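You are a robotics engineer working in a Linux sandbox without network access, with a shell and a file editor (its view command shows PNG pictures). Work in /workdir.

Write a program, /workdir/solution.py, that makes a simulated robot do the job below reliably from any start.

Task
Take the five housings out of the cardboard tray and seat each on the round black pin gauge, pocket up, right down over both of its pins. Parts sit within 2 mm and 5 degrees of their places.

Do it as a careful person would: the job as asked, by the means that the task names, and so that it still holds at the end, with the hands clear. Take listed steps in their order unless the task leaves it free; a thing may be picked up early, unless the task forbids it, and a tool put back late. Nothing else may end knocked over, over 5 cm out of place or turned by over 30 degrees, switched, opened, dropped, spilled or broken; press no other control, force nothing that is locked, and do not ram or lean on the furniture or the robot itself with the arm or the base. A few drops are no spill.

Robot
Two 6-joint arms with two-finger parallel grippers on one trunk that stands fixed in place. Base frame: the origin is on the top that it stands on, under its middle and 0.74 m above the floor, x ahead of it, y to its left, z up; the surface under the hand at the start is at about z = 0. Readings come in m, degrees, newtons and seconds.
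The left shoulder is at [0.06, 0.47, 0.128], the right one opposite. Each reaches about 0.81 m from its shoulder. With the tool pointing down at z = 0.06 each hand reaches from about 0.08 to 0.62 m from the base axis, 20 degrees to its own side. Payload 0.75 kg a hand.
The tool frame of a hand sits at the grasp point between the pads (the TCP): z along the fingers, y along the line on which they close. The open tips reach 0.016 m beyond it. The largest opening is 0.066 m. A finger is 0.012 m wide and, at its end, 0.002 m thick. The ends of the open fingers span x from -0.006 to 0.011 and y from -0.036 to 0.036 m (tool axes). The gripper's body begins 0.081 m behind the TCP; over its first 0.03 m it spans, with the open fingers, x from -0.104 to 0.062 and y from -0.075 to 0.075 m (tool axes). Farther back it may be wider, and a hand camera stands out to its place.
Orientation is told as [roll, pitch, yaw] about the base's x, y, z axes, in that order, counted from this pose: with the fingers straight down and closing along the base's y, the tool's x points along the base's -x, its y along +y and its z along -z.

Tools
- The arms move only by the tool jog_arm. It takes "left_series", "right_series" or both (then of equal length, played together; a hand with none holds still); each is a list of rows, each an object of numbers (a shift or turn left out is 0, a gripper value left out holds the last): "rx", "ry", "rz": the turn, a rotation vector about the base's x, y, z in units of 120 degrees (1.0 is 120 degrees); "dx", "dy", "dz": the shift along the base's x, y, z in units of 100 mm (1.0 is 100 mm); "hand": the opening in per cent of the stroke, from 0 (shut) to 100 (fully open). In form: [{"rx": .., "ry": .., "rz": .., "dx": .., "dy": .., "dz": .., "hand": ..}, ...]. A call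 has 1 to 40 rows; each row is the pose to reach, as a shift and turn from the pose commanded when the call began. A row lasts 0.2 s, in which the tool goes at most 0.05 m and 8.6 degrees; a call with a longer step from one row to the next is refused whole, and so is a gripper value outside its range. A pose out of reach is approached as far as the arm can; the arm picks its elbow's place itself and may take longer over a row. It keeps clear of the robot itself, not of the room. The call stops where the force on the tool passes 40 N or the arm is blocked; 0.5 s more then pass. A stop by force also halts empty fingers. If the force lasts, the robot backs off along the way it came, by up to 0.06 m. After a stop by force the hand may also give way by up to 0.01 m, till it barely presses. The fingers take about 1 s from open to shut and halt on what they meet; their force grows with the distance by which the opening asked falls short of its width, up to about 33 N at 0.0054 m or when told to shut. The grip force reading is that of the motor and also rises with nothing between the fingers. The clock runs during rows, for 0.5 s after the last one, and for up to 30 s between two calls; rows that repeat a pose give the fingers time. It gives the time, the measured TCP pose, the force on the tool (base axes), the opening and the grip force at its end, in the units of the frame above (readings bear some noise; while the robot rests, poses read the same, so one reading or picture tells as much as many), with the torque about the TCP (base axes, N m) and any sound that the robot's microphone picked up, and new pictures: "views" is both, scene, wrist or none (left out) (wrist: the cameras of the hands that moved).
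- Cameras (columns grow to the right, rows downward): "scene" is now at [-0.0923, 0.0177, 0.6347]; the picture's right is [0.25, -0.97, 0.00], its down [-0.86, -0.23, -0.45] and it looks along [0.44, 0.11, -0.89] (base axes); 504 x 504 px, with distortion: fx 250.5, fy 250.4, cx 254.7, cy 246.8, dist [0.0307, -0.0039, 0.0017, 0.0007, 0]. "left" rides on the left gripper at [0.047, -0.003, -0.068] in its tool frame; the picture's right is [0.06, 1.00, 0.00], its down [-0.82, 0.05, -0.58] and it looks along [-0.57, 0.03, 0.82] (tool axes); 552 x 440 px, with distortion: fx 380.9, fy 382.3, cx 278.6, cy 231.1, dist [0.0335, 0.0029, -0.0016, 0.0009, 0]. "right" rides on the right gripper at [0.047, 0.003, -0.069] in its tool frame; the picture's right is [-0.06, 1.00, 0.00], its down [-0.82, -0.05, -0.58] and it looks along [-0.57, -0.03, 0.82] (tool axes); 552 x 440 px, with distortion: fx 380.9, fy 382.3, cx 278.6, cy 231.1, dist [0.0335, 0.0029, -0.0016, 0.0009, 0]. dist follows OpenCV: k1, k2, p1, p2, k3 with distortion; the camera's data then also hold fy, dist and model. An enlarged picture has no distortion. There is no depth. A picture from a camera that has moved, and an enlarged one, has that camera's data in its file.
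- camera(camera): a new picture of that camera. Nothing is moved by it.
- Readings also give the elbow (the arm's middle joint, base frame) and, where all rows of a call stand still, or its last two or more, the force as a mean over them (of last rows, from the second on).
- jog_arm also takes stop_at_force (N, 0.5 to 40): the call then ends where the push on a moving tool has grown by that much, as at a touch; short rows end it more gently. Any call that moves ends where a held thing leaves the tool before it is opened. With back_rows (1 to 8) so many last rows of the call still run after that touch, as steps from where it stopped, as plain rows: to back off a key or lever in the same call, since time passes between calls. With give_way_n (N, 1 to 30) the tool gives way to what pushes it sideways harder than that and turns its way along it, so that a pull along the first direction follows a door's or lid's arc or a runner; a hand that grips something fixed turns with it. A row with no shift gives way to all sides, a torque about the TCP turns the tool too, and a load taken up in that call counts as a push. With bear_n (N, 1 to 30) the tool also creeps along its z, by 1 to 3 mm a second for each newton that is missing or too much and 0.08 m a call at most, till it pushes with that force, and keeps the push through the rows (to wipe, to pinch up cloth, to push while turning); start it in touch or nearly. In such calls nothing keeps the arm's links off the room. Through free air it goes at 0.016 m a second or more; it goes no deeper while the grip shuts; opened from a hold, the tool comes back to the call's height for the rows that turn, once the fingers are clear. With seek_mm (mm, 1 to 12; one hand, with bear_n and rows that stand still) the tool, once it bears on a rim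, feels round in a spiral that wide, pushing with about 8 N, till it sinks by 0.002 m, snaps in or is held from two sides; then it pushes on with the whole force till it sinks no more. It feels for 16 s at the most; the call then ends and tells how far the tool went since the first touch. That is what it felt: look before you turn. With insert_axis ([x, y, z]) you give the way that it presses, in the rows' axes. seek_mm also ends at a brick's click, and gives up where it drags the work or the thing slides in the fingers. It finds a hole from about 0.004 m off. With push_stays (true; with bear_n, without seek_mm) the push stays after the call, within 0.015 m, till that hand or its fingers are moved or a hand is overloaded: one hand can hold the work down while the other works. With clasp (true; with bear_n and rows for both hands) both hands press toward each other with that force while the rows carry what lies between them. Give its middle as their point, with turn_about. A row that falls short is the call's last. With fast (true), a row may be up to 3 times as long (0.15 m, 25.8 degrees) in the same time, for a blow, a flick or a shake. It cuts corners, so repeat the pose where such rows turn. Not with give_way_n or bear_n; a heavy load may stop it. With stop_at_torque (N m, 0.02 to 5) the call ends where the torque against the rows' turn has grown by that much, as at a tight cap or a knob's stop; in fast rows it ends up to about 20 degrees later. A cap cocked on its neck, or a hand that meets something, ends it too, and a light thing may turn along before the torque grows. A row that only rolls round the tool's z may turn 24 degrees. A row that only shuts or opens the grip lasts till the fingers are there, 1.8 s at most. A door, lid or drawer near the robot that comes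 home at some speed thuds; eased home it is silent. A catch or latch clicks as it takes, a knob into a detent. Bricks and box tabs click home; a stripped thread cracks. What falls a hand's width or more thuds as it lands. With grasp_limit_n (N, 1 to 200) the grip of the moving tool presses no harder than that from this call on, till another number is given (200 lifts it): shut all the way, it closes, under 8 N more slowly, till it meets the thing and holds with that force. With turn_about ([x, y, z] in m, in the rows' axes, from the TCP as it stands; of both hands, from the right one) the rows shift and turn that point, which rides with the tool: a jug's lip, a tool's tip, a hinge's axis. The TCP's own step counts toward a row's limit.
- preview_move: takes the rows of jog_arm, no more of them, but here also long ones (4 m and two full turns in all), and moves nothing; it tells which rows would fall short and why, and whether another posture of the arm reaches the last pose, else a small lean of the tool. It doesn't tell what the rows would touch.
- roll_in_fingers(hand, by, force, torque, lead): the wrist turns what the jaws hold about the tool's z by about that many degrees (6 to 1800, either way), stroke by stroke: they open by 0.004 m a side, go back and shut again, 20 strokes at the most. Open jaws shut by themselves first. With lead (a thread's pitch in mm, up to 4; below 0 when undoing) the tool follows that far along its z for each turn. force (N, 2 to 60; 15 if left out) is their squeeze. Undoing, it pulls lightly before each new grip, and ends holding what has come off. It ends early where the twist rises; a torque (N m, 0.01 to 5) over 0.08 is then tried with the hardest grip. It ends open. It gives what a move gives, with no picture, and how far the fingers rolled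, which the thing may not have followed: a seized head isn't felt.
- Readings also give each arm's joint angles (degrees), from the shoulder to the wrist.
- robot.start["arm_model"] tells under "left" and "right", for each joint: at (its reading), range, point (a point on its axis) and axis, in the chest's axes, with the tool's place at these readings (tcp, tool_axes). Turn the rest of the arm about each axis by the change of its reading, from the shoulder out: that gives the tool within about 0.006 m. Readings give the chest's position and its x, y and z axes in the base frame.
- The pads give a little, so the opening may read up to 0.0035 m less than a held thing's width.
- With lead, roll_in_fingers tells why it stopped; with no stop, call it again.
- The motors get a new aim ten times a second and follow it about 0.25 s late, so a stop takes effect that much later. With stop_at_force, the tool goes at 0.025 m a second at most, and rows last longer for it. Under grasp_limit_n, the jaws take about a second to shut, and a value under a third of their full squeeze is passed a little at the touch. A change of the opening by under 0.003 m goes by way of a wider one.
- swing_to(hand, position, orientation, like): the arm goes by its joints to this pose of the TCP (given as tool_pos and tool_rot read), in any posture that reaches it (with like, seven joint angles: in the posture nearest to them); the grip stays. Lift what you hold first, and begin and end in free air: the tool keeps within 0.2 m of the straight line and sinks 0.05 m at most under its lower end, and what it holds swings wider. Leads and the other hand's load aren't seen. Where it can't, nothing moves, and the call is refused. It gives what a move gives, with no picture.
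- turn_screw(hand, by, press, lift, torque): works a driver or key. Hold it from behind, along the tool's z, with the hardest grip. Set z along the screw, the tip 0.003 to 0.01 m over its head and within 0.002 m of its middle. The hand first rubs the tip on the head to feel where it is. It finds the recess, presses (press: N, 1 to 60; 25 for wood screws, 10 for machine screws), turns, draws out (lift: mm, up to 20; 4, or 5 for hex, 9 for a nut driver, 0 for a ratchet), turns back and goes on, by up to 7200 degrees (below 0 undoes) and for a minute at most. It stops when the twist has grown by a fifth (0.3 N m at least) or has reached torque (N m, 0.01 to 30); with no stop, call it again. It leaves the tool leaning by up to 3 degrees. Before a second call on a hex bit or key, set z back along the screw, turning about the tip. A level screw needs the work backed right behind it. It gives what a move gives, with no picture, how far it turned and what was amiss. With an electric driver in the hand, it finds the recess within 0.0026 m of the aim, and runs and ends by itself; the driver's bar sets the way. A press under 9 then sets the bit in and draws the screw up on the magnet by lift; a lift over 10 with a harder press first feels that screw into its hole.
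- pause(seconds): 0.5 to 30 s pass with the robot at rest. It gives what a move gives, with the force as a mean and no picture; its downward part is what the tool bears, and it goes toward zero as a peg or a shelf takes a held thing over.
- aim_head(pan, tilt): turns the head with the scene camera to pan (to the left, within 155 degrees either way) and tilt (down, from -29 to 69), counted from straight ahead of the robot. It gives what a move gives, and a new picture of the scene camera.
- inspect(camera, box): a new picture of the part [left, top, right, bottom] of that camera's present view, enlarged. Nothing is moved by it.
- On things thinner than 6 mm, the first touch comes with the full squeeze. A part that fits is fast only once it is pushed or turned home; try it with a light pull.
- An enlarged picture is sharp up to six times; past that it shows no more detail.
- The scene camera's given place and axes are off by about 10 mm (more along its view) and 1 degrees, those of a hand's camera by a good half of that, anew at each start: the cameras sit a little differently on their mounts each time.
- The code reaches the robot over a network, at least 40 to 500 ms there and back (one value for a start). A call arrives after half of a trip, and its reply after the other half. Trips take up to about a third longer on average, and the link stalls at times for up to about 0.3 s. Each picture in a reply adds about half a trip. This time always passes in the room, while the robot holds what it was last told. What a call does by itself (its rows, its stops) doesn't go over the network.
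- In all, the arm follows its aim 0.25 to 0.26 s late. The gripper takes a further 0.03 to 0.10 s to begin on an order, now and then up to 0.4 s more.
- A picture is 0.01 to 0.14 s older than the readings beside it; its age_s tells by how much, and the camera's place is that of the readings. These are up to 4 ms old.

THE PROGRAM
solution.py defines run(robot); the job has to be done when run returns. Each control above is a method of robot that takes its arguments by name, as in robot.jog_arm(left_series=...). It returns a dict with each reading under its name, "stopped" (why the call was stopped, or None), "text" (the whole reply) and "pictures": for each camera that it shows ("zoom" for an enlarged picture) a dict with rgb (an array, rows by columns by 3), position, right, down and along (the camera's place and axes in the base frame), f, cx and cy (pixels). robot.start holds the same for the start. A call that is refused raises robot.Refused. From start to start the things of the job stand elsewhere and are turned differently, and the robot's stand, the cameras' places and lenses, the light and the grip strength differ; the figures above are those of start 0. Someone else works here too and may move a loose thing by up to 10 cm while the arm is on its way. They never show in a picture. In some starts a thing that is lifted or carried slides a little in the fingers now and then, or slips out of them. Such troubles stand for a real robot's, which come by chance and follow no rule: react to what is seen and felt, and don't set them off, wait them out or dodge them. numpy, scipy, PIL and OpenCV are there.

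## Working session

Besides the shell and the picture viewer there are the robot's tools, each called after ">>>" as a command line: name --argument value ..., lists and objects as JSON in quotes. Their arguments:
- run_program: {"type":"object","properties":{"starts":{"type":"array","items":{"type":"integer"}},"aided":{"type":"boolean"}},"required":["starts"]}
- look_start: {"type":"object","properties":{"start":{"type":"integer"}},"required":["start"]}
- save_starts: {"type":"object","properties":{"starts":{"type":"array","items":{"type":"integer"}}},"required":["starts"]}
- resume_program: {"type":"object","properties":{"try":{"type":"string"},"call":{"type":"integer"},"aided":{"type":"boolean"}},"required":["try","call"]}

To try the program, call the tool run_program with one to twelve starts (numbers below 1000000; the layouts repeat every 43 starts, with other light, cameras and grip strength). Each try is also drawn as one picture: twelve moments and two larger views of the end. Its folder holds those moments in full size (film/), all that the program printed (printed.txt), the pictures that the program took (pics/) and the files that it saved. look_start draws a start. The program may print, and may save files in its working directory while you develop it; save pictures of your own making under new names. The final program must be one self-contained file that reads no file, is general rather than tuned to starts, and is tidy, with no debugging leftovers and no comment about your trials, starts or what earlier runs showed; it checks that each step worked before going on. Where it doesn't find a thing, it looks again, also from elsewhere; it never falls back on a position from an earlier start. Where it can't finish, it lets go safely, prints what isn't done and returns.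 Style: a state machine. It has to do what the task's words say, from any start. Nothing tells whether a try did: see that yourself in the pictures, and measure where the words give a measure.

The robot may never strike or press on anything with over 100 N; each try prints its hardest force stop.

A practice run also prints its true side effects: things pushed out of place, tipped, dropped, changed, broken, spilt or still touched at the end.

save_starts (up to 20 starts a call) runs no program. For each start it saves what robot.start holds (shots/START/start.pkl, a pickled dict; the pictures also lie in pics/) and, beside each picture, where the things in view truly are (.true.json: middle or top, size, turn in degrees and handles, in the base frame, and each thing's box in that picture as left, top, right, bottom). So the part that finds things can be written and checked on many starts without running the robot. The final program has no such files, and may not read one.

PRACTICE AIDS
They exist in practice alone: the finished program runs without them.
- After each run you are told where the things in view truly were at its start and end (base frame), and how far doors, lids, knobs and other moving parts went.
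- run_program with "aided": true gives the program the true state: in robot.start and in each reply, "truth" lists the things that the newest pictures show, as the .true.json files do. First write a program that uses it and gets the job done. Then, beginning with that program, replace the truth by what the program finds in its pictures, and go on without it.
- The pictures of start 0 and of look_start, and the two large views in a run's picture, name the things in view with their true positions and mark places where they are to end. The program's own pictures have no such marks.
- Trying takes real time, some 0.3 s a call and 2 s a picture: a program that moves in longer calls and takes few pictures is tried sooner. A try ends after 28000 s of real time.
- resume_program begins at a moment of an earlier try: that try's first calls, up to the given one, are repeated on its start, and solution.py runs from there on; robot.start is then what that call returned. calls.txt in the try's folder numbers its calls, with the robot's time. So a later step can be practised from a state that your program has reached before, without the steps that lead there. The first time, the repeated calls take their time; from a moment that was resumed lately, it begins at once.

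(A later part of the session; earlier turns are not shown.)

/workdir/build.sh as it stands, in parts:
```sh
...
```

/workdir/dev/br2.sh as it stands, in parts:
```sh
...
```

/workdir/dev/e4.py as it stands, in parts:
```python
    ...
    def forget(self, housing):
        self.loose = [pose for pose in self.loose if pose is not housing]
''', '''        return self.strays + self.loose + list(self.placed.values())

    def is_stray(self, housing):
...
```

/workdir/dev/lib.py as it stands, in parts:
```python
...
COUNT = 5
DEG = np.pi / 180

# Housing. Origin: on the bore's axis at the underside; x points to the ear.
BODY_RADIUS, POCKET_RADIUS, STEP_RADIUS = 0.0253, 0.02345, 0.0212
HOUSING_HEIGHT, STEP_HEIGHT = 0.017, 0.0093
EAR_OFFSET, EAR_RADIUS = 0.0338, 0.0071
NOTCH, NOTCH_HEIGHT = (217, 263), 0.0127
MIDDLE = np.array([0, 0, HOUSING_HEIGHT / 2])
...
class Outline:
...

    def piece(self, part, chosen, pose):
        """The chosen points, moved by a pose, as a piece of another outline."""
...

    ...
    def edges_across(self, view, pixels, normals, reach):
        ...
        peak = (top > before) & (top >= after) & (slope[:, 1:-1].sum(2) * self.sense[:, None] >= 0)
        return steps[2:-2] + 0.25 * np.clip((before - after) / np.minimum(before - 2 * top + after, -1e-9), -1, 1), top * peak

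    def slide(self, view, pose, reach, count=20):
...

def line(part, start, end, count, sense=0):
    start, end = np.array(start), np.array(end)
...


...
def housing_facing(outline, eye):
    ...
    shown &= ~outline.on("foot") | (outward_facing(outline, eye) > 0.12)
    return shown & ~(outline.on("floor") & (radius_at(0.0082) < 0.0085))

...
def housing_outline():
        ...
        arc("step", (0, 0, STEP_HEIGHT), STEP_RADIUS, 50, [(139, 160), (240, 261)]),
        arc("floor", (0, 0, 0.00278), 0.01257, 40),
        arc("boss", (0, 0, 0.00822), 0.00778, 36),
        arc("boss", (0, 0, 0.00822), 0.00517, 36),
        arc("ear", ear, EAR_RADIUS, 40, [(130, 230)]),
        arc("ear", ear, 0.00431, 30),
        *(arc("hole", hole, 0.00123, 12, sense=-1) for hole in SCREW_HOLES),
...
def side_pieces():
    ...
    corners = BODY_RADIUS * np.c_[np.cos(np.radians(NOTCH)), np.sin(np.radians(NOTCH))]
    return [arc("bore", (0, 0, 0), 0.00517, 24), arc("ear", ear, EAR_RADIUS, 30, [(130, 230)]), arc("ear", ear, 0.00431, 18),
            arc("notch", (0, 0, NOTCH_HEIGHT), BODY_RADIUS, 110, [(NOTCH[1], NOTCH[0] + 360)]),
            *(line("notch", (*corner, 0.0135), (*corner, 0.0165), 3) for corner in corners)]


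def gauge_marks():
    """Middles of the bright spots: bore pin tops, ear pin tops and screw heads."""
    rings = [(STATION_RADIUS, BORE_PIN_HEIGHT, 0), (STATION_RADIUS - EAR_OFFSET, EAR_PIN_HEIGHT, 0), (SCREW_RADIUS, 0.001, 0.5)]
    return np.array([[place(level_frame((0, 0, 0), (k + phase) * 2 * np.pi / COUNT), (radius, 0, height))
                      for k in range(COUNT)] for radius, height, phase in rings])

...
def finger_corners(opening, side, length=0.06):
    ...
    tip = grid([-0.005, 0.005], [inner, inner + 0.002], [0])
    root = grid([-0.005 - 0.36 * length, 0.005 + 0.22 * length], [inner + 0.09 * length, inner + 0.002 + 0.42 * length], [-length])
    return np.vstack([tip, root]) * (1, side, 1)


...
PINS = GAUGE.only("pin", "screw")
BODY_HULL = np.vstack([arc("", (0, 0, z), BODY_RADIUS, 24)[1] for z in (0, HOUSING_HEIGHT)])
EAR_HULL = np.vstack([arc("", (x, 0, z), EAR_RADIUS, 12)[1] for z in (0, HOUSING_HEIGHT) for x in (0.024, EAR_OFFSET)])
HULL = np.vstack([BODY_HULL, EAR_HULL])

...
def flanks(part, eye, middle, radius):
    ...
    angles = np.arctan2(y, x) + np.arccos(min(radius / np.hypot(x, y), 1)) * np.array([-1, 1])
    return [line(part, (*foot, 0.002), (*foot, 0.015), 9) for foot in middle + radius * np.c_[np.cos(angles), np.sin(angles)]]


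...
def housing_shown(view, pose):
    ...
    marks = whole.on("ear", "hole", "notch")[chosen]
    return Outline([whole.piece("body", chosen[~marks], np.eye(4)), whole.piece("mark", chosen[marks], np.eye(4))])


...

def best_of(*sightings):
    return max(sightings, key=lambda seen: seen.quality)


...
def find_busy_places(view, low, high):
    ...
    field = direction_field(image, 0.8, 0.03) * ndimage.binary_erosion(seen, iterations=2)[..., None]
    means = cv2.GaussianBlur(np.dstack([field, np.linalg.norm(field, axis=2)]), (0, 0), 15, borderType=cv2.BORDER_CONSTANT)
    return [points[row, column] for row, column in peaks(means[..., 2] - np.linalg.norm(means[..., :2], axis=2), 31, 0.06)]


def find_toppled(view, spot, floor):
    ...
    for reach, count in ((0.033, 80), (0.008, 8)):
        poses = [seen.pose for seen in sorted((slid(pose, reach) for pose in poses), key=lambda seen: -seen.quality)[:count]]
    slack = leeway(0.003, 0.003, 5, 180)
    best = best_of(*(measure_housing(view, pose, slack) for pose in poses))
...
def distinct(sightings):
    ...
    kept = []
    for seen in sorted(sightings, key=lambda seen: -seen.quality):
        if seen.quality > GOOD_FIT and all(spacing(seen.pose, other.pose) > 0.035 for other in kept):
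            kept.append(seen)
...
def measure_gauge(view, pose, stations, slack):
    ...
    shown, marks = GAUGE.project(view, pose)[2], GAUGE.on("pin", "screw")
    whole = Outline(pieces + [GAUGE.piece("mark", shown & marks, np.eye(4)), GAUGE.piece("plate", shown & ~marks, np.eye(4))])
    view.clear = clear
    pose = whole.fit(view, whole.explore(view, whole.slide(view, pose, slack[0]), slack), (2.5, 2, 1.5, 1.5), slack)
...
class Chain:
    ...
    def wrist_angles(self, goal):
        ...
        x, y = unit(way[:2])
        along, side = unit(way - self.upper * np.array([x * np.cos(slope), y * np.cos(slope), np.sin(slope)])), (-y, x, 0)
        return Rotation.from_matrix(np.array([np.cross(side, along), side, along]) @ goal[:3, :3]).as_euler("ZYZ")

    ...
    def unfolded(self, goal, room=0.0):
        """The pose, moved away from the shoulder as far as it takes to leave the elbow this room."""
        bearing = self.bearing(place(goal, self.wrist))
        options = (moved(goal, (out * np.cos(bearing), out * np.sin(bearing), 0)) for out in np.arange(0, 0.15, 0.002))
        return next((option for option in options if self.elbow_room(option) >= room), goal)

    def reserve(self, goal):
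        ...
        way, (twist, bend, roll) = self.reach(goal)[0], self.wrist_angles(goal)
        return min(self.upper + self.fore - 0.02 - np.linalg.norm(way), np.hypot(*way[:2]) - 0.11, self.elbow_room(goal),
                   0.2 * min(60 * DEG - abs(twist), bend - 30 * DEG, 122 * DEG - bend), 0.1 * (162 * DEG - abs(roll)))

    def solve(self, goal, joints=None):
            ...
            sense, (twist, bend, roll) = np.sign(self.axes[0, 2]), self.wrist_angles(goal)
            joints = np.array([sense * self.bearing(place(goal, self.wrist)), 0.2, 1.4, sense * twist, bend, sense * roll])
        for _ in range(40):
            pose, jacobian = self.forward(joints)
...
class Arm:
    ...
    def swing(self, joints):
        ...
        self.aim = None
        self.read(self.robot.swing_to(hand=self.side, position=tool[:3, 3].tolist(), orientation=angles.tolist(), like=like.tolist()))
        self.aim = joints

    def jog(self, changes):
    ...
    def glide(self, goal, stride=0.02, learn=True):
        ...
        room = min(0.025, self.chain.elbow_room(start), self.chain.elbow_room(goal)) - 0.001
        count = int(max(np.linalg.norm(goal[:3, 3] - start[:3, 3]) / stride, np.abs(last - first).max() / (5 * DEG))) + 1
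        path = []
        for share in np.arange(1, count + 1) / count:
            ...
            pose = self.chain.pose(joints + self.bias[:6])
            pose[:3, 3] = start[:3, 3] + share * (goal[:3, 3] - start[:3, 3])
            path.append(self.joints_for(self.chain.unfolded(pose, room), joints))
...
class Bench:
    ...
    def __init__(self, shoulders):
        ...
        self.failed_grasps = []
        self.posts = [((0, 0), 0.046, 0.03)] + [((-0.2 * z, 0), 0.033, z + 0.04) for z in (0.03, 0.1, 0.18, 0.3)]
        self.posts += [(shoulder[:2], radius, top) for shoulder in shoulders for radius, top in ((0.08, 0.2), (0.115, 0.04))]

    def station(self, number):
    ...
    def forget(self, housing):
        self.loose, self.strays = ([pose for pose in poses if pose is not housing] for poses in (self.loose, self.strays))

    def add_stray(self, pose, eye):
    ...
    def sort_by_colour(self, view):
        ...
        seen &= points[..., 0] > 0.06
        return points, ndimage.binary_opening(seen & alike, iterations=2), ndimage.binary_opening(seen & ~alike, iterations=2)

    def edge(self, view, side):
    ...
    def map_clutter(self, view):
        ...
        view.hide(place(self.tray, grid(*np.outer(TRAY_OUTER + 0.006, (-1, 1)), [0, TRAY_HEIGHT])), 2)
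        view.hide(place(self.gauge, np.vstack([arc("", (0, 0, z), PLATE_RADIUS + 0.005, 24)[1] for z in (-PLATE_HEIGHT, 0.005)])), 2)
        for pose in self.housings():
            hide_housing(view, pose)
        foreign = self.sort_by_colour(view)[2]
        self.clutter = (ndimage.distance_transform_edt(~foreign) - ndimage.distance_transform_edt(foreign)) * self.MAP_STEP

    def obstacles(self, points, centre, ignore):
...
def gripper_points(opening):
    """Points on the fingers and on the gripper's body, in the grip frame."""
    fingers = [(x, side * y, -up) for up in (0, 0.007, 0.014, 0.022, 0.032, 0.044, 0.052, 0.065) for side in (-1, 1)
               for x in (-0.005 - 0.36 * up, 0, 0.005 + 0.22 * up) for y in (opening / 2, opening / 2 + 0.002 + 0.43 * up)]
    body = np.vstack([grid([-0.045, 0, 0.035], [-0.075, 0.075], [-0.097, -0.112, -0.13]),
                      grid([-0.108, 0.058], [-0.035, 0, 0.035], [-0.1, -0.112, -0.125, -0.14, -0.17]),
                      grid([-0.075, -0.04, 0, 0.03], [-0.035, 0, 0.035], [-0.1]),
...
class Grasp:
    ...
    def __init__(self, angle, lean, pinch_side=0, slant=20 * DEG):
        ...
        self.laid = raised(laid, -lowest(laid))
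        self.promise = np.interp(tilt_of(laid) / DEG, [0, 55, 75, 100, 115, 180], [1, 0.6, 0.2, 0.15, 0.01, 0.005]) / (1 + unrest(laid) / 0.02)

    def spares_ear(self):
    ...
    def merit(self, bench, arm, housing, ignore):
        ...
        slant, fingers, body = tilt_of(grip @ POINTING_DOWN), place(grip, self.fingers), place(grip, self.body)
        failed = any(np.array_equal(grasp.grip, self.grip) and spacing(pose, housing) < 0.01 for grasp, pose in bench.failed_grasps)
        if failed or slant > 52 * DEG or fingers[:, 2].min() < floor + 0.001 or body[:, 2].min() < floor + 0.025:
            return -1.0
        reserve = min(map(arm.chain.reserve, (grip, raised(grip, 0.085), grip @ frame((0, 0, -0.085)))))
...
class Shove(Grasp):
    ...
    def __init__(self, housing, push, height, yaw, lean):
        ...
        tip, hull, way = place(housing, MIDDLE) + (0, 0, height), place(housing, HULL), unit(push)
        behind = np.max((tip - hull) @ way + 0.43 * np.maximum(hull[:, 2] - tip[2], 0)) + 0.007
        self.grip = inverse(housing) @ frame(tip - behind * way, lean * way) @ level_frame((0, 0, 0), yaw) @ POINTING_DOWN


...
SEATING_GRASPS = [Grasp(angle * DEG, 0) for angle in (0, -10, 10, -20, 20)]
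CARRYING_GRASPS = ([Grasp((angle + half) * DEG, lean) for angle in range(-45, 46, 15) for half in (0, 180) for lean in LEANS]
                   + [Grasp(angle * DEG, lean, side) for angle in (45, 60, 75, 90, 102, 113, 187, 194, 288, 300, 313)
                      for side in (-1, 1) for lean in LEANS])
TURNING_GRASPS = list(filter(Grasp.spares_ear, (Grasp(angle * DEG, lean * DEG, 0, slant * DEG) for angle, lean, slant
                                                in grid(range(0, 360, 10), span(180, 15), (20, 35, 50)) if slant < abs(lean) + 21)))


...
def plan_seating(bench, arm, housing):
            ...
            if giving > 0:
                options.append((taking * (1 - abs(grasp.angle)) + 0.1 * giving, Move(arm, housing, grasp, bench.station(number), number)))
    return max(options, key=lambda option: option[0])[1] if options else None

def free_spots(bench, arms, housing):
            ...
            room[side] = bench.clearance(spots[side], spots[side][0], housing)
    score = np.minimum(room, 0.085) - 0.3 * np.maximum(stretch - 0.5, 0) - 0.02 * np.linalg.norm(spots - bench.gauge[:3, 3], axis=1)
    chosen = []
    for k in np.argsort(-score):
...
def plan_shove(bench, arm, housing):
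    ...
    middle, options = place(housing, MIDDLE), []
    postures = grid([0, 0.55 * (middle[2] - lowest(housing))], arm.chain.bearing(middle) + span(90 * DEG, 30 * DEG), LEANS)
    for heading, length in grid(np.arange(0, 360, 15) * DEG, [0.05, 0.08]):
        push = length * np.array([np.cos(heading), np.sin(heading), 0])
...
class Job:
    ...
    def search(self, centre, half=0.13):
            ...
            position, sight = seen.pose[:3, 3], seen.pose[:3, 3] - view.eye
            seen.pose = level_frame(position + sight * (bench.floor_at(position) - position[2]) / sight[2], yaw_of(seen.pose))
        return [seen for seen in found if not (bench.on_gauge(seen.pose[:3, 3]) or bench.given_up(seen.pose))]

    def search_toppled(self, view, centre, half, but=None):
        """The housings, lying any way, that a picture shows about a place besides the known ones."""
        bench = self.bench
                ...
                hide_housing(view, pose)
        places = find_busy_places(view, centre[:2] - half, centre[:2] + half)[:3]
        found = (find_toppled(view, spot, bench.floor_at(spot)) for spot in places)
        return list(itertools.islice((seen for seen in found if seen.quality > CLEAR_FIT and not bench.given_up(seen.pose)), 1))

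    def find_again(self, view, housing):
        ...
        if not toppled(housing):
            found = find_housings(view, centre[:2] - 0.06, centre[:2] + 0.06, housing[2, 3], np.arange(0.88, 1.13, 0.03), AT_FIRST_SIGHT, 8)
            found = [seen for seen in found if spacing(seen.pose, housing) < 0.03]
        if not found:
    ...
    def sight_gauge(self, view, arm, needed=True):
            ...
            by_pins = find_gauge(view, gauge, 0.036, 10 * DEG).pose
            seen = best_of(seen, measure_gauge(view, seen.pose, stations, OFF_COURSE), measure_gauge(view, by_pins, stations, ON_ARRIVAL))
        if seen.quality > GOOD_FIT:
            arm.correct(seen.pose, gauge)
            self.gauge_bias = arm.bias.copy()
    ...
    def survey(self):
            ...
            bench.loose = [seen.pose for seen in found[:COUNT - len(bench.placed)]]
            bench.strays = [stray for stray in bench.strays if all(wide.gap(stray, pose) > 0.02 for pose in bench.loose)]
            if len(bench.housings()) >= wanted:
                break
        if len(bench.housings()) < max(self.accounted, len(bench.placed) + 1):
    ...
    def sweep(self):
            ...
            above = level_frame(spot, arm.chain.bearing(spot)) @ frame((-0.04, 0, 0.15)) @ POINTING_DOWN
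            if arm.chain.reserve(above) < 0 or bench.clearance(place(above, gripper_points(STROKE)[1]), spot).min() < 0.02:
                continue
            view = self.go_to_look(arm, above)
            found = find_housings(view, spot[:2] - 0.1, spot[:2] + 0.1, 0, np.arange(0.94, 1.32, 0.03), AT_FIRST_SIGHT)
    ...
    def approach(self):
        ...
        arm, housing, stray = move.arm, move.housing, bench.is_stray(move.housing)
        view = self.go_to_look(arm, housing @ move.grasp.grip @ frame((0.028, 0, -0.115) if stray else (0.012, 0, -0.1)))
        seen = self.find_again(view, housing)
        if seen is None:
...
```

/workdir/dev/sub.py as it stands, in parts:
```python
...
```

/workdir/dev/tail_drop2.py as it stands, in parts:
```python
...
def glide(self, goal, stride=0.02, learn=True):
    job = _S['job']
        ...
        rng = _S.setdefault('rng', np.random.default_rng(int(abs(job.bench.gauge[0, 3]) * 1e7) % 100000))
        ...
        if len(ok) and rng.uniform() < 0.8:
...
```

```bash
cd /workdir && cp dev/lib.py dev/lib_before.py && python3 - <<'E'
import sys; sys.path.insert(0,'dev')
from sub import *
sub(B,'''        return steps[2:-2] + 0.25 * np.clip((before - after) / np.minimum(before - 2 * top + after, -1e-9), -1, 1), top * peak
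''','''        between = np.clip((before - after) / np.minimum(before - 2 * top + after, -1e-9), -1, 1)
        return steps[2:-2] + 0.25 * between, top * peak
''')
sub(B,'''    return [arc("bore", (0, 0, 0), 0.00517, 24), arc("ear", ear, EAR_RADIUS, 30, [(130, 230)]), arc("ear", ear, 0.00431, 18),
            arc("notch", (0, 0, NOTCH_HEIGHT), BODY_RADIUS, 110, [(NOTCH[1], NOTCH[0] + 360)]),
            *(line("notch", (*corner, 0.0135), (*corner, 0.0165), 3) for corner in corners)]
''','''    return [
        arc("bore", (0, 0, 0), BORE_RADIUS, 24),
        arc("ear", ear, EAR_RADIUS, 30, [(130, 230)]),
        arc("ear", ear, EAR_HOLE_RADIUS, 18),
        arc("notch", (0, 0, NOTCH_HEIGHT), BODY_RADIUS, 110, [(NOTCH[1], NOTCH[0] + 360)]),
        *(line("notch", (*corner, 0.0135), (*corner, 0.0165), 3) for corner in corners),
    ]
''')
sub(B,'''        arc("floor", (0, 0, 0.00278), 0.01257, 40),
        arc("boss", (0, 0, 0.00822), 0.00778, 36),
        arc("boss", (0, 0, 0.00822), 0.00517, 36),
''','''        arc("floor", (0, 0, 0.00278), 0.01257, 40),
        arc("boss", (0, 0, BOSS_HEIGHT), BOSS_RADIUS, 36),
        arc("boss", (0, 0, BOSS_HEIGHT), BORE_RADIUS, 36),
''')
sub(B,'''arc("ear", ear, 0.00431, 30),''','''arc("ear", ear, EAR_HOLE_RADIUS, 30),''')
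sub(B,'''(radius_at(0.0082) < 0.0085)''','''(radius_at(BOSS_HEIGHT) < BOSS_RADIUS + 0.0007)''')
sub(A,'''EAR_OFFSET, EAR_RADIUS = 0.0338, 0.0071
''','''BOSS_RADIUS, BOSS_HEIGHT, BORE_RADIUS = 0.00778, 0.00822, 0.00517
EAR_OFFSET, EAR_RADIUS, EAR_HOLE_RADIUS = 0.0338, 0.0071, 0.00431
''')
sub(B,'''    rings = [(STATION_RADIUS, BORE_PIN_HEIGHT, 0), (STATION_RADIUS - EAR_OFFSET, EAR_PIN_HEIGHT, 0), (SCREW_RADIUS, 0.001, 0.5)]
''','''    rings = [(STATION_RADIUS, BORE_PIN_HEIGHT, 0), (STATION_RADIUS - EAR_OFFSET, EAR_PIN_HEIGHT, 0),
             (SCREW_RADIUS, 0.001, 0.5)]
''')
sub(B,'''    root = grid([-0.005 - 0.36 * length, 0.005 + 0.22 * length], [inner + 0.09 * length, inner + 0.002 + 0.42 * length], [-length])
''','''    root = grid([-0.005 - 0.36 * length, 0.005 + 0.22 * length],
                [inner + 0.09 * length, inner + 0.002 + 0.42 * length], [-length])
''')
sub(B,'''    return [line(part, (*foot, 0.002), (*foot, 0.015), 9) for foot in middle + radius * np.c_[np.cos(angles), np.sin(angles)]]
''','''    feet = middle + radius * np.c_[np.cos(angles), np.sin(angles)]
    return [line(part, (*foot, 0.002), (*foot, 0.015), 9) for foot in feet]
''')
sub(B,'''    means = cv2.GaussianBlur(np.dstack([field, np.linalg.norm(field, axis=2)]), (0, 0), 15, borderType=cv2.BORDER_CONSTANT)
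    return [points[row, column] for row, column in peaks(means[..., 2] - np.linalg.norm(means[..., :2], axis=2), 31, 0.06)]
''','''    layers = np.dstack([field, np.linalg.norm(field, axis=2)])
    means = cv2.GaussianBlur(layers, (0, 0), 15, borderType=cv2.BORDER_CONSTANT)
    crowding = means[..., 2] - np.linalg.norm(means[..., :2], axis=2)
    return [points[row, column] for row, column in peaks(crowding, 31, 0.06)]
''')
sub(B,'''        poses = [seen.pose for seen in sorted((slid(pose, reach) for pose in poses), key=lambda seen: -seen.quality)[:count]]
''','''        poses = [seen.pose for seen in best_first(slid(pose, reach) for pose in poses)[:count]]
''')
sub(B,'''    for seen in sorted(sightings, key=lambda seen: -seen.quality):
''','''    for seen in best_first(sightings):
''')
sub(B,'''def best_of(*sightings):
    return max(sightings, key=lambda seen: seen.quality)
''','''def best_first(sightings):
    return sorted(sightings, key=lambda seen: -seen.quality)


def best_of(*sightings):
    return best_first(sightings)[0]
''')
sub(B,'''    whole = Outline(pieces + [GAUGE.piece("mark", shown & marks, np.eye(4)), GAUGE.piece("plate", shown & ~marks, np.eye(4))])
''','''    whole = Outline(pieces + [GAUGE.piece("mark", shown & marks), GAUGE.piece("plate", shown & ~marks)])
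''')
sub(B,'''    return Outline([whole.piece("body", chosen[~marks], np.eye(4)), whole.piece("mark", chosen[marks], np.eye(4))])
''','''    return Outline([whole.piece("body", chosen[~marks]), whole.piece("mark", chosen[marks])])
''')
sub(B,'''    def piece(self, part, chosen, pose):''','''    def piece(self, part, chosen, pose=IDENTITY):''')
sub(A,'''DEG = np.pi / 180
''','''DEG = np.pi / 180
IDENTITY = np.eye(4)
''')
sub(C,'''        along, side = unit(way - self.upper * np.array([x * np.cos(slope), y * np.cos(slope), np.sin(slope)])), (-y, x, 0)
''','''        along = unit(way - self.upper * np.array([x * np.cos(slope), y * np.cos(slope), np.sin(slope)]))
        side = (-y, x, 0)
''')
sub(C,'''        return min(self.upper + self.fore - 0.02 - np.linalg.norm(way), np.hypot(*way[:2]) - 0.11, self.elbow_room(goal),
                   0.2 * min(60 * DEG - abs(twist), bend - 30 * DEG, 122 * DEG - bend), 0.1 * (162 * DEG - abs(roll)))
''','''        arm = min(self.upper + self.fore - 0.02 - np.linalg.norm(way), np.hypot(*way[:2]) - 0.11, self.elbow_room(goal))
        wrist = min(60 * DEG - abs(twist), bend - 30 * DEG, 122 * DEG - bend, 0.5 * (162 * DEG - abs(roll)))
        return min(arm, 0.2 * wrist)
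''')
sub(C,'''            joints = np.array([sense * self.bearing(place(goal, self.wrist)), 0.2, 1.4, sense * twist, bend, sense * roll])
''','''            bearing = self.bearing(place(goal, self.wrist))
            joints = np.array([sense * bearing, 0.2, 1.4, sense * twist, bend, sense * roll])
''')
sub(C,'''        self.read(self.robot.swing_to(hand=self.side, position=tool[:3, 3].tolist(), orientation=angles.tolist(), like=like.tolist()))
''','''        self.read(self.robot.swing_to(hand=self.side, position=tool[:3, 3].tolist(), orientation=angles.tolist(),
                                      like=like.tolist()))
''')
sub(C,'''        count = int(max(np.linalg.norm(goal[:3, 3] - start[:3, 3]) / stride, np.abs(last - first).max() / (5 * DEG))) + 1
''','''        way = goal[:3, 3] - start[:3, 3]
        count = int(max(np.linalg.norm(way) / stride, np.abs(last - first).max() / (5 * DEG))) + 1
''')
sub(C,'''start[:3, 3] + share * (goal[:3, 3] - start[:3, 3])''','''start[:3, 3] + share * way''')
sub(D,'''        self.posts = [((0, 0), 0.046, 0.03)] + [((-0.2 * z, 0), 0.033, z + 0.04) for z in (0.03, 0.1, 0.18, 0.3)]
        self.posts += [(shoulder[:2], radius, top) for shoulder in shoulders for radius, top in ((0.08, 0.2), (0.115, 0.04))]
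''','''        # The head's pole and the arms' feet, as upright cylinders: middle, radius and top.
        self.posts = [((0, 0), 0.046, 0.03)] + [((-0.2 * z, 0), 0.033, z + 0.04) for z in (0.03, 0.1, 0.18, 0.3)]
        for shoulder in shoulders:
            self.posts += [(shoulder[:2], 0.08, 0.2), (shoulder[:2], 0.115, 0.04)]
''')
sub(D,'''        self.loose, self.strays = ([pose for pose in poses if pose is not housing] for poses in (self.loose, self.strays))
''','''        self.loose = [pose for pose in self.loose if pose is not housing]
        self.strays = [pose for pose in self.strays if pose is not housing]
''')
sub(D,'''        return points, ndimage.binary_opening(seen & alike, iterations=2), ndimage.binary_opening(seen & ~alike, iterations=2)
''','''        bare, foreign = (ndimage.binary_opening(seen & kind, iterations=2) for kind in (alike, ~alike))
        return points, bare, foreign
''')
sub(D,'''        view.hide(place(self.gauge, np.vstack([arc("", (0, 0, z), PLATE_RADIUS + 0.005, 24)[1] for z in (-PLATE_HEIGHT, 0.005)])), 2)
''','''        view.hide(place(self.gauge, cylinder(0, PLATE_RADIUS + 0.005, -PLATE_HEIGHT, 0.005, 24)), 2)
''')
sub(B,'''BODY_HULL = np.vstack([arc("", (0, 0, z), BODY_RADIUS, 24)[1] for z in (0, HOUSING_HEIGHT)])
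EAR_HULL = np.vstack([arc("", (x, 0, z), EAR_RADIUS, 12)[1] for z in (0, HOUSING_HEIGHT) for x in (0.024, EAR_OFFSET)])
''','''BODY_HULL = cylinder(0, BODY_RADIUS, 0, HOUSING_HEIGHT, 24)
EAR_HULL = np.vstack([cylinder(x, EAR_RADIUS, 0, HOUSING_HEIGHT, 12) for x in (0.024, EAR_OFFSET)])
''')
sub(B,'''def line(part, start, end, count, sense=0):''','''def cylinder(x, radius, bottom, top, count):
    """Points on both rims of an upright cylinder that stands on the x axis."""
    return np.vstack([arc("", (x, 0, z), radius, count)[1] for z in (bottom, top)])


def line(part, start, end, count, sense=0):''')
sub(D,'''        self.clutter = (ndimage.distance_transform_edt(~foreign) - ndimage.distance_transform_edt(foreign)) * self.MAP_STEP
''','''        outside, inside = (ndimage.distance_transform_edt(area) for area in (~foreign, foreign))
        self.clutter = (outside - inside) * self.MAP_STEP
''')
sub(E,'''    fingers = [(x, side * y, -up) for up in (0, 0.007, 0.014, 0.022, 0.032, 0.044, 0.052, 0.065) for side in (-1, 1)
               for x in (-0.005 - 0.36 * up, 0, 0.005 + 0.22 * up) for y in (opening / 2, opening / 2 + 0.002 + 0.43 * up)]
''','''    fingers = [(x, side * y, -up) for up in (0, 0.007, 0.014, 0.022, 0.032, 0.044, 0.052, 0.065) for side in (-1, 1)
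               for x in (-0.005 - 0.36 * up, 0, 0.005 + 0.22 * up)
               for y in (opening / 2, opening / 2 + 0.002 + 0.43 * up)]
''')
sub(E,'''        self.promise = np.interp(tilt_of(laid) / DEG, [0, 55, 75, 100, 115, 180], [1, 0.6, 0.2, 0.15, 0.01, 0.005]) / (1 + unrest(laid) / 0.02)
''','''        gain = np.interp(tilt_of(laid) / DEG, [0, 55, 75, 100, 115, 180], [1, 0.6, 0.2, 0.15, 0.01, 0.005])
        self.promise = gain / (1 + unrest(laid) / 0.02)   # how much nearer to pocket up it will lie
''')
sub(E,'''        failed = any(np.array_equal(grasp.grip, self.grip) and spacing(pose, housing) < 0.01 for grasp, pose in bench.failed_grasps)
''','''        failed = any(np.array_equal(grasp.grip, self.grip) and spacing(pose, housing) < 0.01
                     for grasp, pose in bench.failed_grasps)
''')
sub(E,'''        behind = np.max((tip - hull) @ way + 0.43 * np.maximum(hull[:, 2] - tip[2], 0)) + 0.007
        self.grip = inverse(housing) @ frame(tip - behind * way, lean * way) @ level_frame((0, 0, 0), yaw) @ POINTING_DOWN
''','''        back = np.max((tip - hull) @ way + 0.43 * np.maximum(hull[:, 2] - tip[2], 0)) + 0.007
        start = frame(tip - back * way, lean * way) @ level_frame((0, 0, 0), yaw) @ POINTING_DOWN
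        self.grip = inverse(housing) @ start
''')
sub(E,'''CARRYING_GRASPS = ([Grasp((angle + half) * DEG, lean) for angle in range(-45, 46, 15) for half in (0, 180) for lean in LEANS]
                   + [Grasp(angle * DEG, lean, side) for angle in (45, 60, 75, 90, 102, 113, 187, 194, 288, 300, 313)
                      for side in (-1, 1) for lean in LEANS])
TURNING_GRASPS = list(filter(Grasp.spares_ear, (Grasp(angle * DEG, lean * DEG, 0, slant * DEG) for angle, lean, slant
                                                in grid(range(0, 360, 10), span(180, 15), (20, 35, 50)) if slant < abs(lean) + 21)))
''','''CARRYING_GRASPS = [Grasp((angle + half) * DEG, lean)
                   for angle, half, lean in grid(span(45, 15), (0, 180), LEANS)]
CARRYING_GRASPS += [Grasp(angle * DEG, lean, side)
                    for angle, side, lean in grid((45, 60, 75, 90, 102, 113, 187, 194, 288, 300, 313), (-1, 1), LEANS)]
TURNING_GRASPS = list(filter(Grasp.spares_ear, (
    Grasp(angle * DEG, lean * DEG, 0, slant * DEG)
    for angle, lean, slant in grid(range(0, 360, 10), span(180, 15), (20, 35, 50)) if slant < abs(lean) + 21)))
''')
sub(E,'''                options.append((taking * (1 - abs(grasp.angle)) + 0.1 * giving, Move(arm, housing, grasp, bench.station(number), number)))
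''','''                move = Move(arm, housing, grasp, bench.station(number), number)
                options.append((taking * (1 - abs(grasp.angle)) + 0.1 * giving, move))
''')
sub(E,'''    score = np.minimum(room, 0.085) - 0.3 * np.maximum(stretch - 0.5, 0) - 0.02 * np.linalg.norm(spots - bench.gauge[:3, 3], axis=1)
''','''    to_gauge = np.linalg.norm(spots - bench.gauge[:3, 3], axis=1)
    score = np.minimum(room, 0.085) - 0.3 * np.maximum(stretch - 0.5, 0) - 0.02 * to_gauge
''')
sub(E,'''    postures = grid([0, 0.55 * (middle[2] - lowest(housing))], arm.chain.bearing(middle) + span(90 * DEG, 30 * DEG), LEANS)
''','''    heights, yaws = [0, 0.55 * (middle[2] - lowest(housing))], arm.chain.bearing(middle) + span(90 * DEG, 30 * DEG)
    postures = grid(heights, yaws, LEANS)
''')
sub(F,'''            seen.pose = level_frame(position + sight * (bench.floor_at(position) - position[2]) / sight[2], yaw_of(seen.pose))
''','''            on_floor = position + sight * (bench.floor_at(position) - position[2]) / sight[2]
            seen.pose = level_frame(on_floor, yaw_of(seen.pose))
''')
sub(F,'''        """The housings, lying any way, that a picture shows about a place besides the known ones."""''','''        """The first housing, if any, that a picture shows lying any way about a place besides the known ones."""''')
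sub(F,'''        places = find_busy_places(view, centre[:2] - half, centre[:2] + half)[:3]
        found = (find_toppled(view, spot, bench.floor_at(spot)) for spot in places)
        return list(itertools.islice((seen for seen in found if seen.quality > CLEAR_FIT and not bench.given_up(seen.pose)), 1))
''','''        for spot in find_busy_places(view, centre[:2] - half, centre[:2] + half)[:3]:
            seen = find_toppled(view, spot, bench.floor_at(spot))
            if seen.quality > CLEAR_FIT and not bench.given_up(seen.pose):
                return [seen]
        return []
''')
sub(F,'''            found = find_housings(view, centre[:2] - 0.06, centre[:2] + 0.06, housing[2, 3], np.arange(0.88, 1.13, 0.03), AT_FIRST_SIGHT, 8)
''','''            scales = np.arange(0.88, 1.13, 0.03)
            found = find_housings(view, centre[:2] - 0.06, centre[:2] + 0.06, housing[2, 3], scales, AT_FIRST_SIGHT, 8)
''')
sub(F,'''            seen = best_of(seen, measure_gauge(view, seen.pose, stations, OFF_COURSE), measure_gauge(view, by_pins, stations, ON_ARRIVAL))
''','''            seen = best_of(seen, measure_gauge(view, seen.pose, stations, OFF_COURSE),
                           measure_gauge(view, by_pins, stations, ON_ARRIVAL))
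''')
sub(F,'''            bench.strays = [stray for stray in bench.strays if all(wide.gap(stray, pose) > 0.02 for pose in bench.loose)]
''','''            bench.strays = [stray for stray in bench.strays
                            if all(wide.gap(stray, pose) > 0.02 for pose in bench.loose)]
''')
sub(F,'''            if arm.chain.reserve(above) < 0 or bench.clearance(place(above, gripper_points(STROKE)[1]), spot).min() < 0.02:
                continue
''','''            body = place(above, gripper_points(STROKE)[1])
            if arm.chain.reserve(above) < 0 or bench.clearance(body, spot).min() < 0.02:
                continue
''')
sub(F,'''        view = self.go_to_look(arm, housing @ move.grasp.grip @ frame((0.028, 0, -0.115) if stray else (0.012, 0, -0.1)))
''','''        standoff = (0.028, 0, -0.115) if stray else (0.012, 0, -0.1)
        view = self.go_to_look(arm, housing @ move.grasp.grip @ frame(standoff))
''')
E
./build.sh; awk 'length($0)>120{print NR": "$0}' solution.py; grep -n "np.eye(4)" solution.py; cat dev/pl.py; cat dev/hl.py
```

```text
18:IDENTITY = np.eye(4)
48:    pose = np.eye(4)
767:        pose, axes, pivots = np.eye(4), [], []
986:        grip, quality = find_fingers(View(picture, self.lens), np.eye(4), self.opening)
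1011:        self.mounting = np.eye(4)
from hl import *
import json,glob,time,os
np.set_printoptions(precision=3,suppress=True,linewidth=200)
G=pickle.load(open('/workdir/dev/gauges.pkl','rb')) if glob.glob('/workdir/dev/gauges.pkl') else {}
class Fake:
    def __init__(s,st): s.start=st
def setup(k):
    st=pickle.load(open(f'/workdir/shots/{k}/start.pkl','rb')); p=st['pictures']['scene']
    T=json.load(open(f'/workdir/shots/{k}/pics/000_scene.true.json'))['things']
    arms=[Arm(Fake(st),s) for s in('left','right')]
    b=Bench([a.chain.shoulder for a in arms])
    if k not in G:
        v=View(p,camera_pose(p)); G[k]=find_discs(v,TABLE_LOW,TABLE_HIGH)[0]; pickle.dump(G,open('/workdir/dev/gauges.pkl','wb'))
    b.gauge=level_frame(G[k],0.3*k)
    t=[x for x in T if 'tray' in x['name']][0]; b.tray=level_frame((*t['centre'][:2],0),t['yaw']*DEG)
    b.loose=[level_frame((*x['centre'][:2],x['foot_top_z'][0]),x['yaw']*DEG)@frame((-0.0078,0,0)) for x in T if 'hous' in x['name']]
    xs,ys=(np.arange(a,c,b.MAP_STEP) for a,c in zip(TABLE_LOW,TABLE_HIGH)); pts=grid(xs,ys,[0]).reshape(len(xs),len(ys),3)
    wall=-1 if k==1 else 1
    foreign=pts[...,1]*wall>0.54
    lf=[x for x in T if 'leaf' in x['name']]; leaf=None
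    if lf:
        leaf=level_frame((*lf[0]['centre'][:2],0),lf[0]['yaw']*DEG); foreign|=box_distance(place(inverse(leaf),pts),np.array([0.21,0.0965]))<0
    b.clutter=(ndimage.distance_transform_edt(~foreign)-ndimage.distance_transform_edt(foreign))*b.MAP_STEP
    for a in arms: a.chain.limit=float(os.environ.get("LIM",0.565)) if a.chain.shoulder[1]*wall>0 else 0.73
    seater=min(arms,key=lambda a:np.linalg.norm(a.chain.shoulder-b.gauge[:3,3]))
    return b,arms,seater,leaf
if __name__=='__main__':
  for k in map(int,sys.argv[1:]):
    b,arms,seater,leaf=setup(k); txt=f'{k}: g{b.gauge[:2,3]} '
    while b.loose:
        m=next(filter(None,plans(b,seater,arms)),None); h=m and m.housing
        if not m: txt+=f' STUCK {[h[:2,3] for h in b.loose]}'; break
        me=m.grasp.merit(b,m.arm,h,h); b.forget(h)
        if m.station is None: b.loose.append(m.goal); txt+=f" {m.arm.side[0]}{'p' if m.grasp.pinch else 'd'}{round(m.grasp.lean/DEG) or ''}({me*1e3:.0f},e{m.arm.chain.elbow_room(h@m.grasp.grip@frame((0.012,0,-0.1)))*1e3:.0f})"
        else: b.placed[m.station]=m.goal; txt+=' S'
    print(txt,flush=True)
# helpers for logged hand views
import sys,pickle; sys.path.insert(0,'/workdir/dev')
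from lib import *
from draw import draw
from grid import grid as montage
def pic(p): return p if p['rgb'].ndim==3 else dict(p,rgb=cv2.imdecode(p['rgb'],1))
def load(d): return pickle.load(open(f'/workdir/runs/{d}/log.pkl','rb'))
def handview(log,n):
    name,k,r=log[n-1]; side=k['camera']; p=pic(r['pictures'][side])
    return View(p,camera_pose(p)),r,side
```

```bash
cd /workdir && python3 - <<'E'
import sys; sys.path.insert(0,'dev')
from sub import *
sub(C,'pose, axes, pivots = np.eye(4), [], []','pose, axes, pivots = IDENTITY, [], []')
sub(C,'View(picture, self.lens), np.eye(4), self.opening','View(picture, self.lens), IDENTITY, self.opening')
sub(D,'self.mounting = np.eye(4)','self.mounting = IDENTITY')
E
./build.sh; cat > dev/t19.py <<'E'
# regression: old lib against new lib
import sys,pickle,numpy as np,cv2,time
sys.path.insert(0,'/workdir/dev')
import lib as N, lib_before as O
from hl import pic,load
for name in ('SEATING_GRASPS','CARRYING_GRASPS','TURNING_GRASPS'):
    a,b=getattr(O,name),getattr(N,name); print(name,len(a),len(b),max(np.abs(x.grip-y.grip).max()+abs(x.promise-y.promise)+(x.pinch!=y.pinch) for x,y in zip(a,b)))
print(np.abs(O.HOUSING.points-N.HOUSING.points).max(), np.abs(np.sort(O.HULL,0)-np.sort(N.HULL,0)).max())
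d='024_start106'; st,log=load(d); V=pickle.load(open(f'/workdir/runs/{d}/views.pkl','rb'))
worst=0
for v in V[::9]:
    p=pic(log[v['n']-1][2]['pictures'][v['side']]); out=[]
    for M in (O,N):
        view=M.View(p,v['pose'].copy()); r=[]
        for s in(-1,1): view.hide(M.place(v['grip'],M.finger_corners(v['opening'],s)))
        h=v['grip']@v['held'] if v['held'] is not None else v['housing']
        if h is not None: r.append(M.measure_housing(view,h,M.IN_THE_FINGERS).pose)
        if v['state'] in('line_up','lower','meet_gauge','check'): r.append(M.measure_gauge(view,v['gauge'],v['placed'],M.ON_ARRIVAL).pose)
        out.append(np.array(r))
    if len(out[0]): worst=max(worst,np.abs(out[0]-out[1]).max())
print('vision',worst)
class Fake:
    def __init__(s,st): s.start=st
rng=np.random.default_rng(0); w=0
A=[M.Arm(Fake(st),'right') for M in(O,N)]
for _ in range(200):
    g=N.frame(rng.uniform((0.1,-0.4,0),(0.5,0.1,0.2)),rng.normal(0,0.3,3))@N.POINTING_DOWN
    w=max(w,abs(A[0].chain.reserve(g)-A[1].chain.reserve(g)))
print('reserve',w)
d='025_start92'; st,log=load(d); V=pickle.load(open(f'/workdir/runs/{d}/views.pkl','rb'))
v=[x for x in V if x['n']>=99][0]; p=pic(log[v['n']-1][2]['pictures'][v['side']]); out=[]
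for M in (O,N):
    view=M.View(p,v['pose'].copy()); c=M.place(v['housing'],M.MIDDLE)
    s=M.find_busy_places(view,c[:2]-0.04,c[:2]+0.04)[0]; r=M.find_toppled(view,s,0.0); out.append(r.pose); print(s,r.quality)
print('toppled',np.abs(out[0]-out[1]).max())
E
OMP_NUM_THREADS=1 python3 dev/t19.py; cd dev; LIM=0.56 python3 pl.py 0 1 6 12 34 41
```

```text
SEATING_GRASPS 5 5 0.0
CARRYING_GRASPS 108 108 0.0
TURNING_GRASPS 1264 1264 0.0
0.0 0.0
vision 0.000595336954180516
reserve 0
[0.23217871 0.0688633  0.0253    ] 0.6620314733516233
[0.23217871 0.0688633  0.0253    ] 0.6620314733516233
toppled 0.0
0: g[ 0.319 -0.134]  lp(8,e72) S ld(12,e94) S ld(11,e18) S ld(12,e52) S lp(8,e50) S
1: g[0.163 0.223]  S rd(12,e98) S rd(12,e70) S rd15(9,e58) S rp(8,e22) S
6: g[ 0.349 -0.239]  lp(8,e198) S ld(12,e136) S ld(12,e62) S ld(12,e79) S lp(8,e48) S
12: g[ 0.322 -0.227]  S ld(12,e147) S ld(12,e39) S ld(12,e78) S lp(8,e28) S
34: g[ 0.313 -0.245]  S ld(12,e131) S ld15(9,e144) S ld(12,e25) S ld15(9,e37) S
41: g[ 0.235 -0.23 ]  rd(12,e321) S ld(3,e192) S ld(12,e97) S ld(12,e79) S ld15(9,e48) S
```

```bash
cd /workdir && sed -e "s/_S.get('drops', 0) < 3/_S.get('drops', 0) < 1/" -e "s/ok = shares\[(wall > 0.006) & (wall < 0.024)\]/ok = shares[(wall < 0.003) \& (np.abs(pts[:, 0]) < 0.085)]/" -e "s/rng.uniform() < 0.8/True/" dev/tail_drop2.py > dev/tail_perch.py && grep -n "ok =" dev/tail_perch.py && ./build.sh dev/tail_dev.py dev/tail_perch.py
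```

```text
10:        ok = shares[(wall < 0.003) & (np.abs(pts[:, 0]) < 0.085)]
```

>>> run_program --starts '[92,94,95,96]' --aided true

```text
start 92: the program ran to its end; ended at 1026 s after 484 calls; force stops 0; side effects: none; picture: runs/026_start92/film.png
truly, at the start (base frame, m): deburred housing middle [0.366, 0.373, 0.012], turned 163.0 degrees; deburred housing middle [0.388, 0.235, 0.012], turned -22.0 degrees; deburred housing middle [0.159, 0.128, 0.009], turned -78.0 degrees; deburred housing middle [0.411, 0.135, 0.012], turned -28.0 degrees; deburred housing middle [0.338, 0.005, 0.012], turned 162.0 degrees; tagged cardboard tray middle [0.356, 0.192, 0.026], turned -2.0 degrees; gauging leaflet middle [0.62, -0.154, 0.133], turned -102.0 degrees
truly, at the end (base frame, m): deburred housing middle [0.349, -0.178, 0.027], turned -108.0 degrees; deburred housing middle [0.39, -0.235, 0.027], turned 180.0 degrees; deburred housing middle [0.282, -0.2, 0.027], turned -36.0 degrees; deburred housing middle [0.348, -0.292, 0.027], turned 108.0 degrees; deburred housing middle [0.282, -0.27, 0.027], turned 36.0 degrees; tagged cardboard tray middle [0.356, 0.192, 0.026], turned -2.0 degrees; gauging leaflet middle [0.62, -0.154, 0.133], turned -102.0 degrees
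carry: the right arm stopped: stopped in row 13 (right hand): the held thing left the tool; the commanded pose is now the measured one
carry: the left arm stopped: stopped in row 13 (left hand): the held thing left the tool; the commanded pose is now the measured one
carry: the right arm stopped: stopped in row 9 (right hand): the held thing left the tool; the commanded pose is now the measured one
All housings are seated.

start 94: the program ran to its end; ended at 741 s after 406 calls; force stops 0; side effects: none; picture: runs/026_start94/film.png
truly, at the start (base frame, m): deburred housing middle [0.276, 0.311, 0.012], turned -6.0 degrees; deburred housing middle [0.371, 0.302, 0.012], turned -80.0 degrees; deburred housing middle [0.329, 0.195, 0.012], turned -170.0 degrees; deburred housing middle [0.418, 0.113, 0.012], turned 165.0 degrees; deburred housing middle [0.361, -0.013, 0.012], turned 11.0 degrees; tagged cardboard tray middle [0.334, 0.174, 0.026], turned 14.0 degrees; gauging leaflet middle [0.66, -0.05, 0.133], turned -92.0 degrees
truly, at the end (base frame, m): deburred housing middle [0.348, -0.178, 0.027], turned -107.0 degrees; deburred housing middle [0.39, -0.235, 0.027], turned -180.0 degrees; deburred housing middle [0.282, -0.2, 0.027], turned -36.0 degrees; deburred housing middle [0.349, -0.292, 0.027], turned 108.0 degrees; deburred housing middle [0.282, -0.27, 0.027], turned 36.0 degrees; tagged cardboard tray middle [0.334, 0.174, 0.026], turned 14.0 degrees
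carry: dropped
All housings are seated.

start 95: the program ran to its end; ended at 794 s after 386 calls; force stops 0; side effects: none; picture: runs/026_start95/film.png
truly, at the start (base frame, m): deburred housing middle [0.164, 0.301, 0.012], turned -164.0 degrees; deburred housing middle [0.259, 0.28, 0.012], turned -114.0 degrees; deburred housing middle [0.189, 0.135, 0.012], turned 69.0 degrees; deburred housing middle [0.275, 0.055, 0.012], turned -98.0 degrees; deburred housing middle [0.167, -0.022, 0.012], turned 21.0 degrees; gauging leaflet middle [0.465, -0.121, 0.133], turned -90.0 degrees; tagged cardboard tray middle [0.224, 0.12, 0.026], turned -1.0 degrees
truly, at the end (base frame, m): deburred housing middle [0.081, -0.2, 0.027], turned -36.0 degrees; deburred housing middle [0.19, -0.235, 0.027], turned 180.0 degrees; deburred housing middle [0.081, -0.27, 0.027], turned 36.0 degrees; deburred housing middle [0.149, -0.292, 0.027], turned 108.0 degrees; deburred housing middle [0.148, -0.178, 0.027], turned -108.0 degrees; tagged cardboard tray middle [0.225, 0.119, 0.026], turned -1.0 degrees; gauging leaflet middle [0.465, -0.121, 0.133], turned -90.0 degrees
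carry: dropped
All housings are seated.

start 96: the program ran to its end; ended at 941 s after 462 calls; force stops 0; side effects: none; picture: runs/026_start96/film.png
truly, at the start (base frame, m): deburred housing middle [0.188, 0.251, 0.012], turned -10.0 degrees; deburred housing middle [0.318, 0.221, 0.012], turned 165.0 degrees; deburred housing middle [0.244, 0.144, 0.012], turned 84.0 degrees; deburred housing middle [0.327, 0.07, 0.012], turned 144.0 degrees; deburred housing middle [0.259, -0.039, 0.012], turned -3.0 degrees; gauging leaflet middle [0.584, -0.06, 0.133], turned -83.0 degrees; tagged cardboard tray middle [0.282, 0.138, 0.026], turned 14.0 degrees
truly, at the end (base frame, m): deburred housing middle [0.349, -0.178, 0.027], turned -108.0 degrees; deburred housing middle [0.39, -0.235, 0.027], turned -180.0 degrees; deburred housing middle [0.282, -0.2, 0.027], turned -36.0 degrees; deburred housing middle [0.349, -0.292, 0.027], turned 108.0 degrees; deburred housing middle [0.282, -0.27, 0.027], turned 36.0 degrees; tagged cardboard tray middle [0.282, 0.138, 0.026], turned 14.0 degrees
take: the housing is no longer where it was
carry: dropped
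All housings are seated.
```

```bash
cd /workdir; for s in 92 94 95 96; do echo == $s; bash dev/br2.sh 026_start$s | head; grep -A14 MISCHIEF runs/026_start$s/diag.txt | grep -E "truth|loose|move" | cut -c1-260 | head -4; done
```

```text
== 92
[35] !carry 'the right arm stopped: stopped in row 13 (right hand): the held thing left the tool; the commanded pose is now t
[59] !carry 'the left arm stopped: stopped in row 13 (left hand): the held thing left the tool; the commanded pose is now the
[115] !carry 'the right arm stopped: stopped in row 9 (right hand): the held thing left the tool; the commanded pose is now t
[484] END cpu 118 patience 74 placed 5 t 1025.0
== 94
[34] MISCHIEF drop (301.2,-45.7,74.2 y73.0 t0.1)
[35] !carry 'dropped') 
[406] END cpu 104 patience 78 placed 5 t 740.5
[35] TROUBLE carry Trouble('dropped') | truth hous(276,311,12 y-6.0 t0) hous(371,302,12 y-80.0 t0) hous(329,195,12 y-170.0 t0) hous(418,113,12 y165.0 t0) hous(313,-24,12 y86.0 t0) tray(334,174,26 y14.0 t0)
[39]    truth hous(276,311,12 y-6.0 t0) hous(371,302,12 y-80.0 t0) hous(329,195,12 y-170.0 t0) hous(418,113,12 y165.0 t0) hous(313,-24,12 y86.0 t0) tray(334,174,26 y14.0 t0)
[42]    loose (277.6,307.8,3.0 y-6.6 t0.0) (378.1,304.1,3.0 y-80.9 t0.0) (315.3,-34.2,3.0 y85.5 t0.0) (343.7,192.1,3.0 y-170.8 t0.0) (430.5,105.7,3.0 y164.0 t0.0) strays placed []
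[42]    move right (315.3,-34.2,3.0 y85.5 t0.0) pinch 288 0 merit 4.3 -> (140.0,-250.0,0.0 y75.0 t0.0) None
== 95
[32] MISCHIEF drop (158.8,-93.2,74.5 y116.6 t0.2)
[33] !carry 'dropped') 
[345] sweep t=695
[386] END cpu 119 patience 72 placed 5 t 793.2
[33] TROUBLE carry Trouble('dropped') | truth hous(164,301,12 y-164.0 t0) hous(259,280,12 y-114.0 t0) hous(189,135,12 y69.0 t0) hous(275,55,12 y-98.0 t0) hous(154,-98,61 y116.0 t0) tray(224,120,26 y-1.0 t0)
[37]    truth hous(164,301,12 y-164.0 t0) hous(259,280,12 y-114.0 t0) hous(189,135,12 y69.0 t0) hous(275,55,12 y-98.0 t0) hous(154,-98,61 y116.0 t0) tray(224,120,26 y-1.0 t0)
[40]    loose (273.4,73.1,3.0 y-98.0 t0.0) (184.7,136.7,3.0 y69.6 t0.0) (259.3,295.7,3.0 y-113.9 t0.0) (169.1,311.5,3.0 y-163.6 t0.0) (176.8,-102.1,0.0 y112.6 t0.0) strays placed []
[40]    move left (273.4,73.1,3.0 y-98.0 t0.0) diam -45 15 merit 8.9 -> (230.0,0.0,3.0 y120.0 t0.0) None
== 96
[25] !take 'the housing is no longer where it was') 
[373] MISCHIEF drop (320.6,-77.9,72.4 y-112.8 t0.1)
[374] !carry 'dropped') 
[398] top? (393.9,-116.1,23.3 y82.5 t158.1) q0.75 n [-0.18 -0.33 -0.93] x [-0.73 -0.58 0.35]
[398] move right (392.3,-115.7,25.2 y82.5 t158.1) diam 330 135 merit 7.5 -> (418.1,-402.2,27.7 y15.0 t100.0) None
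[401] top? (391.4,-114.2,22.6 y77.9 t158.5) q0.71 n [-0.19 -0.31 -0.93] x [-0.74 -0.57 0.35]
[462] END cpu 166 patience 72 placed 5 t 940.7
[374] TROUBLE carry Trouble('dropped') | truth hous(390,-129,20 y-142.0 t158) hous(390,-235,27 y-180.0 t0) hous(282,-200,27 y-36.0 t0) hous(349,-292,27 y108.0 t0) hous(282,-270,27 y36.0 t0) tray(282,138,26 y14.0 t0)
[378]    truth hous(390,-129,20 y-142.0 t158) hous(390,-235,27 y-180.0 t0) hous(282,-200,27 y-36.0 t0) hous(349,-292,27 y108.0 t0) hous(282,-270,27 y36.0 t0) tray(282,138,26 y14.0 t0)
[397]    loose strays placed [3, 4, 2, 0]
[398]    move right (392.3,-115.7,25.2 y82.5 t158.1) diam 330 135 merit 7.5 -> (418.1,-402.2,27.7 y15.0 t100.0) None
```

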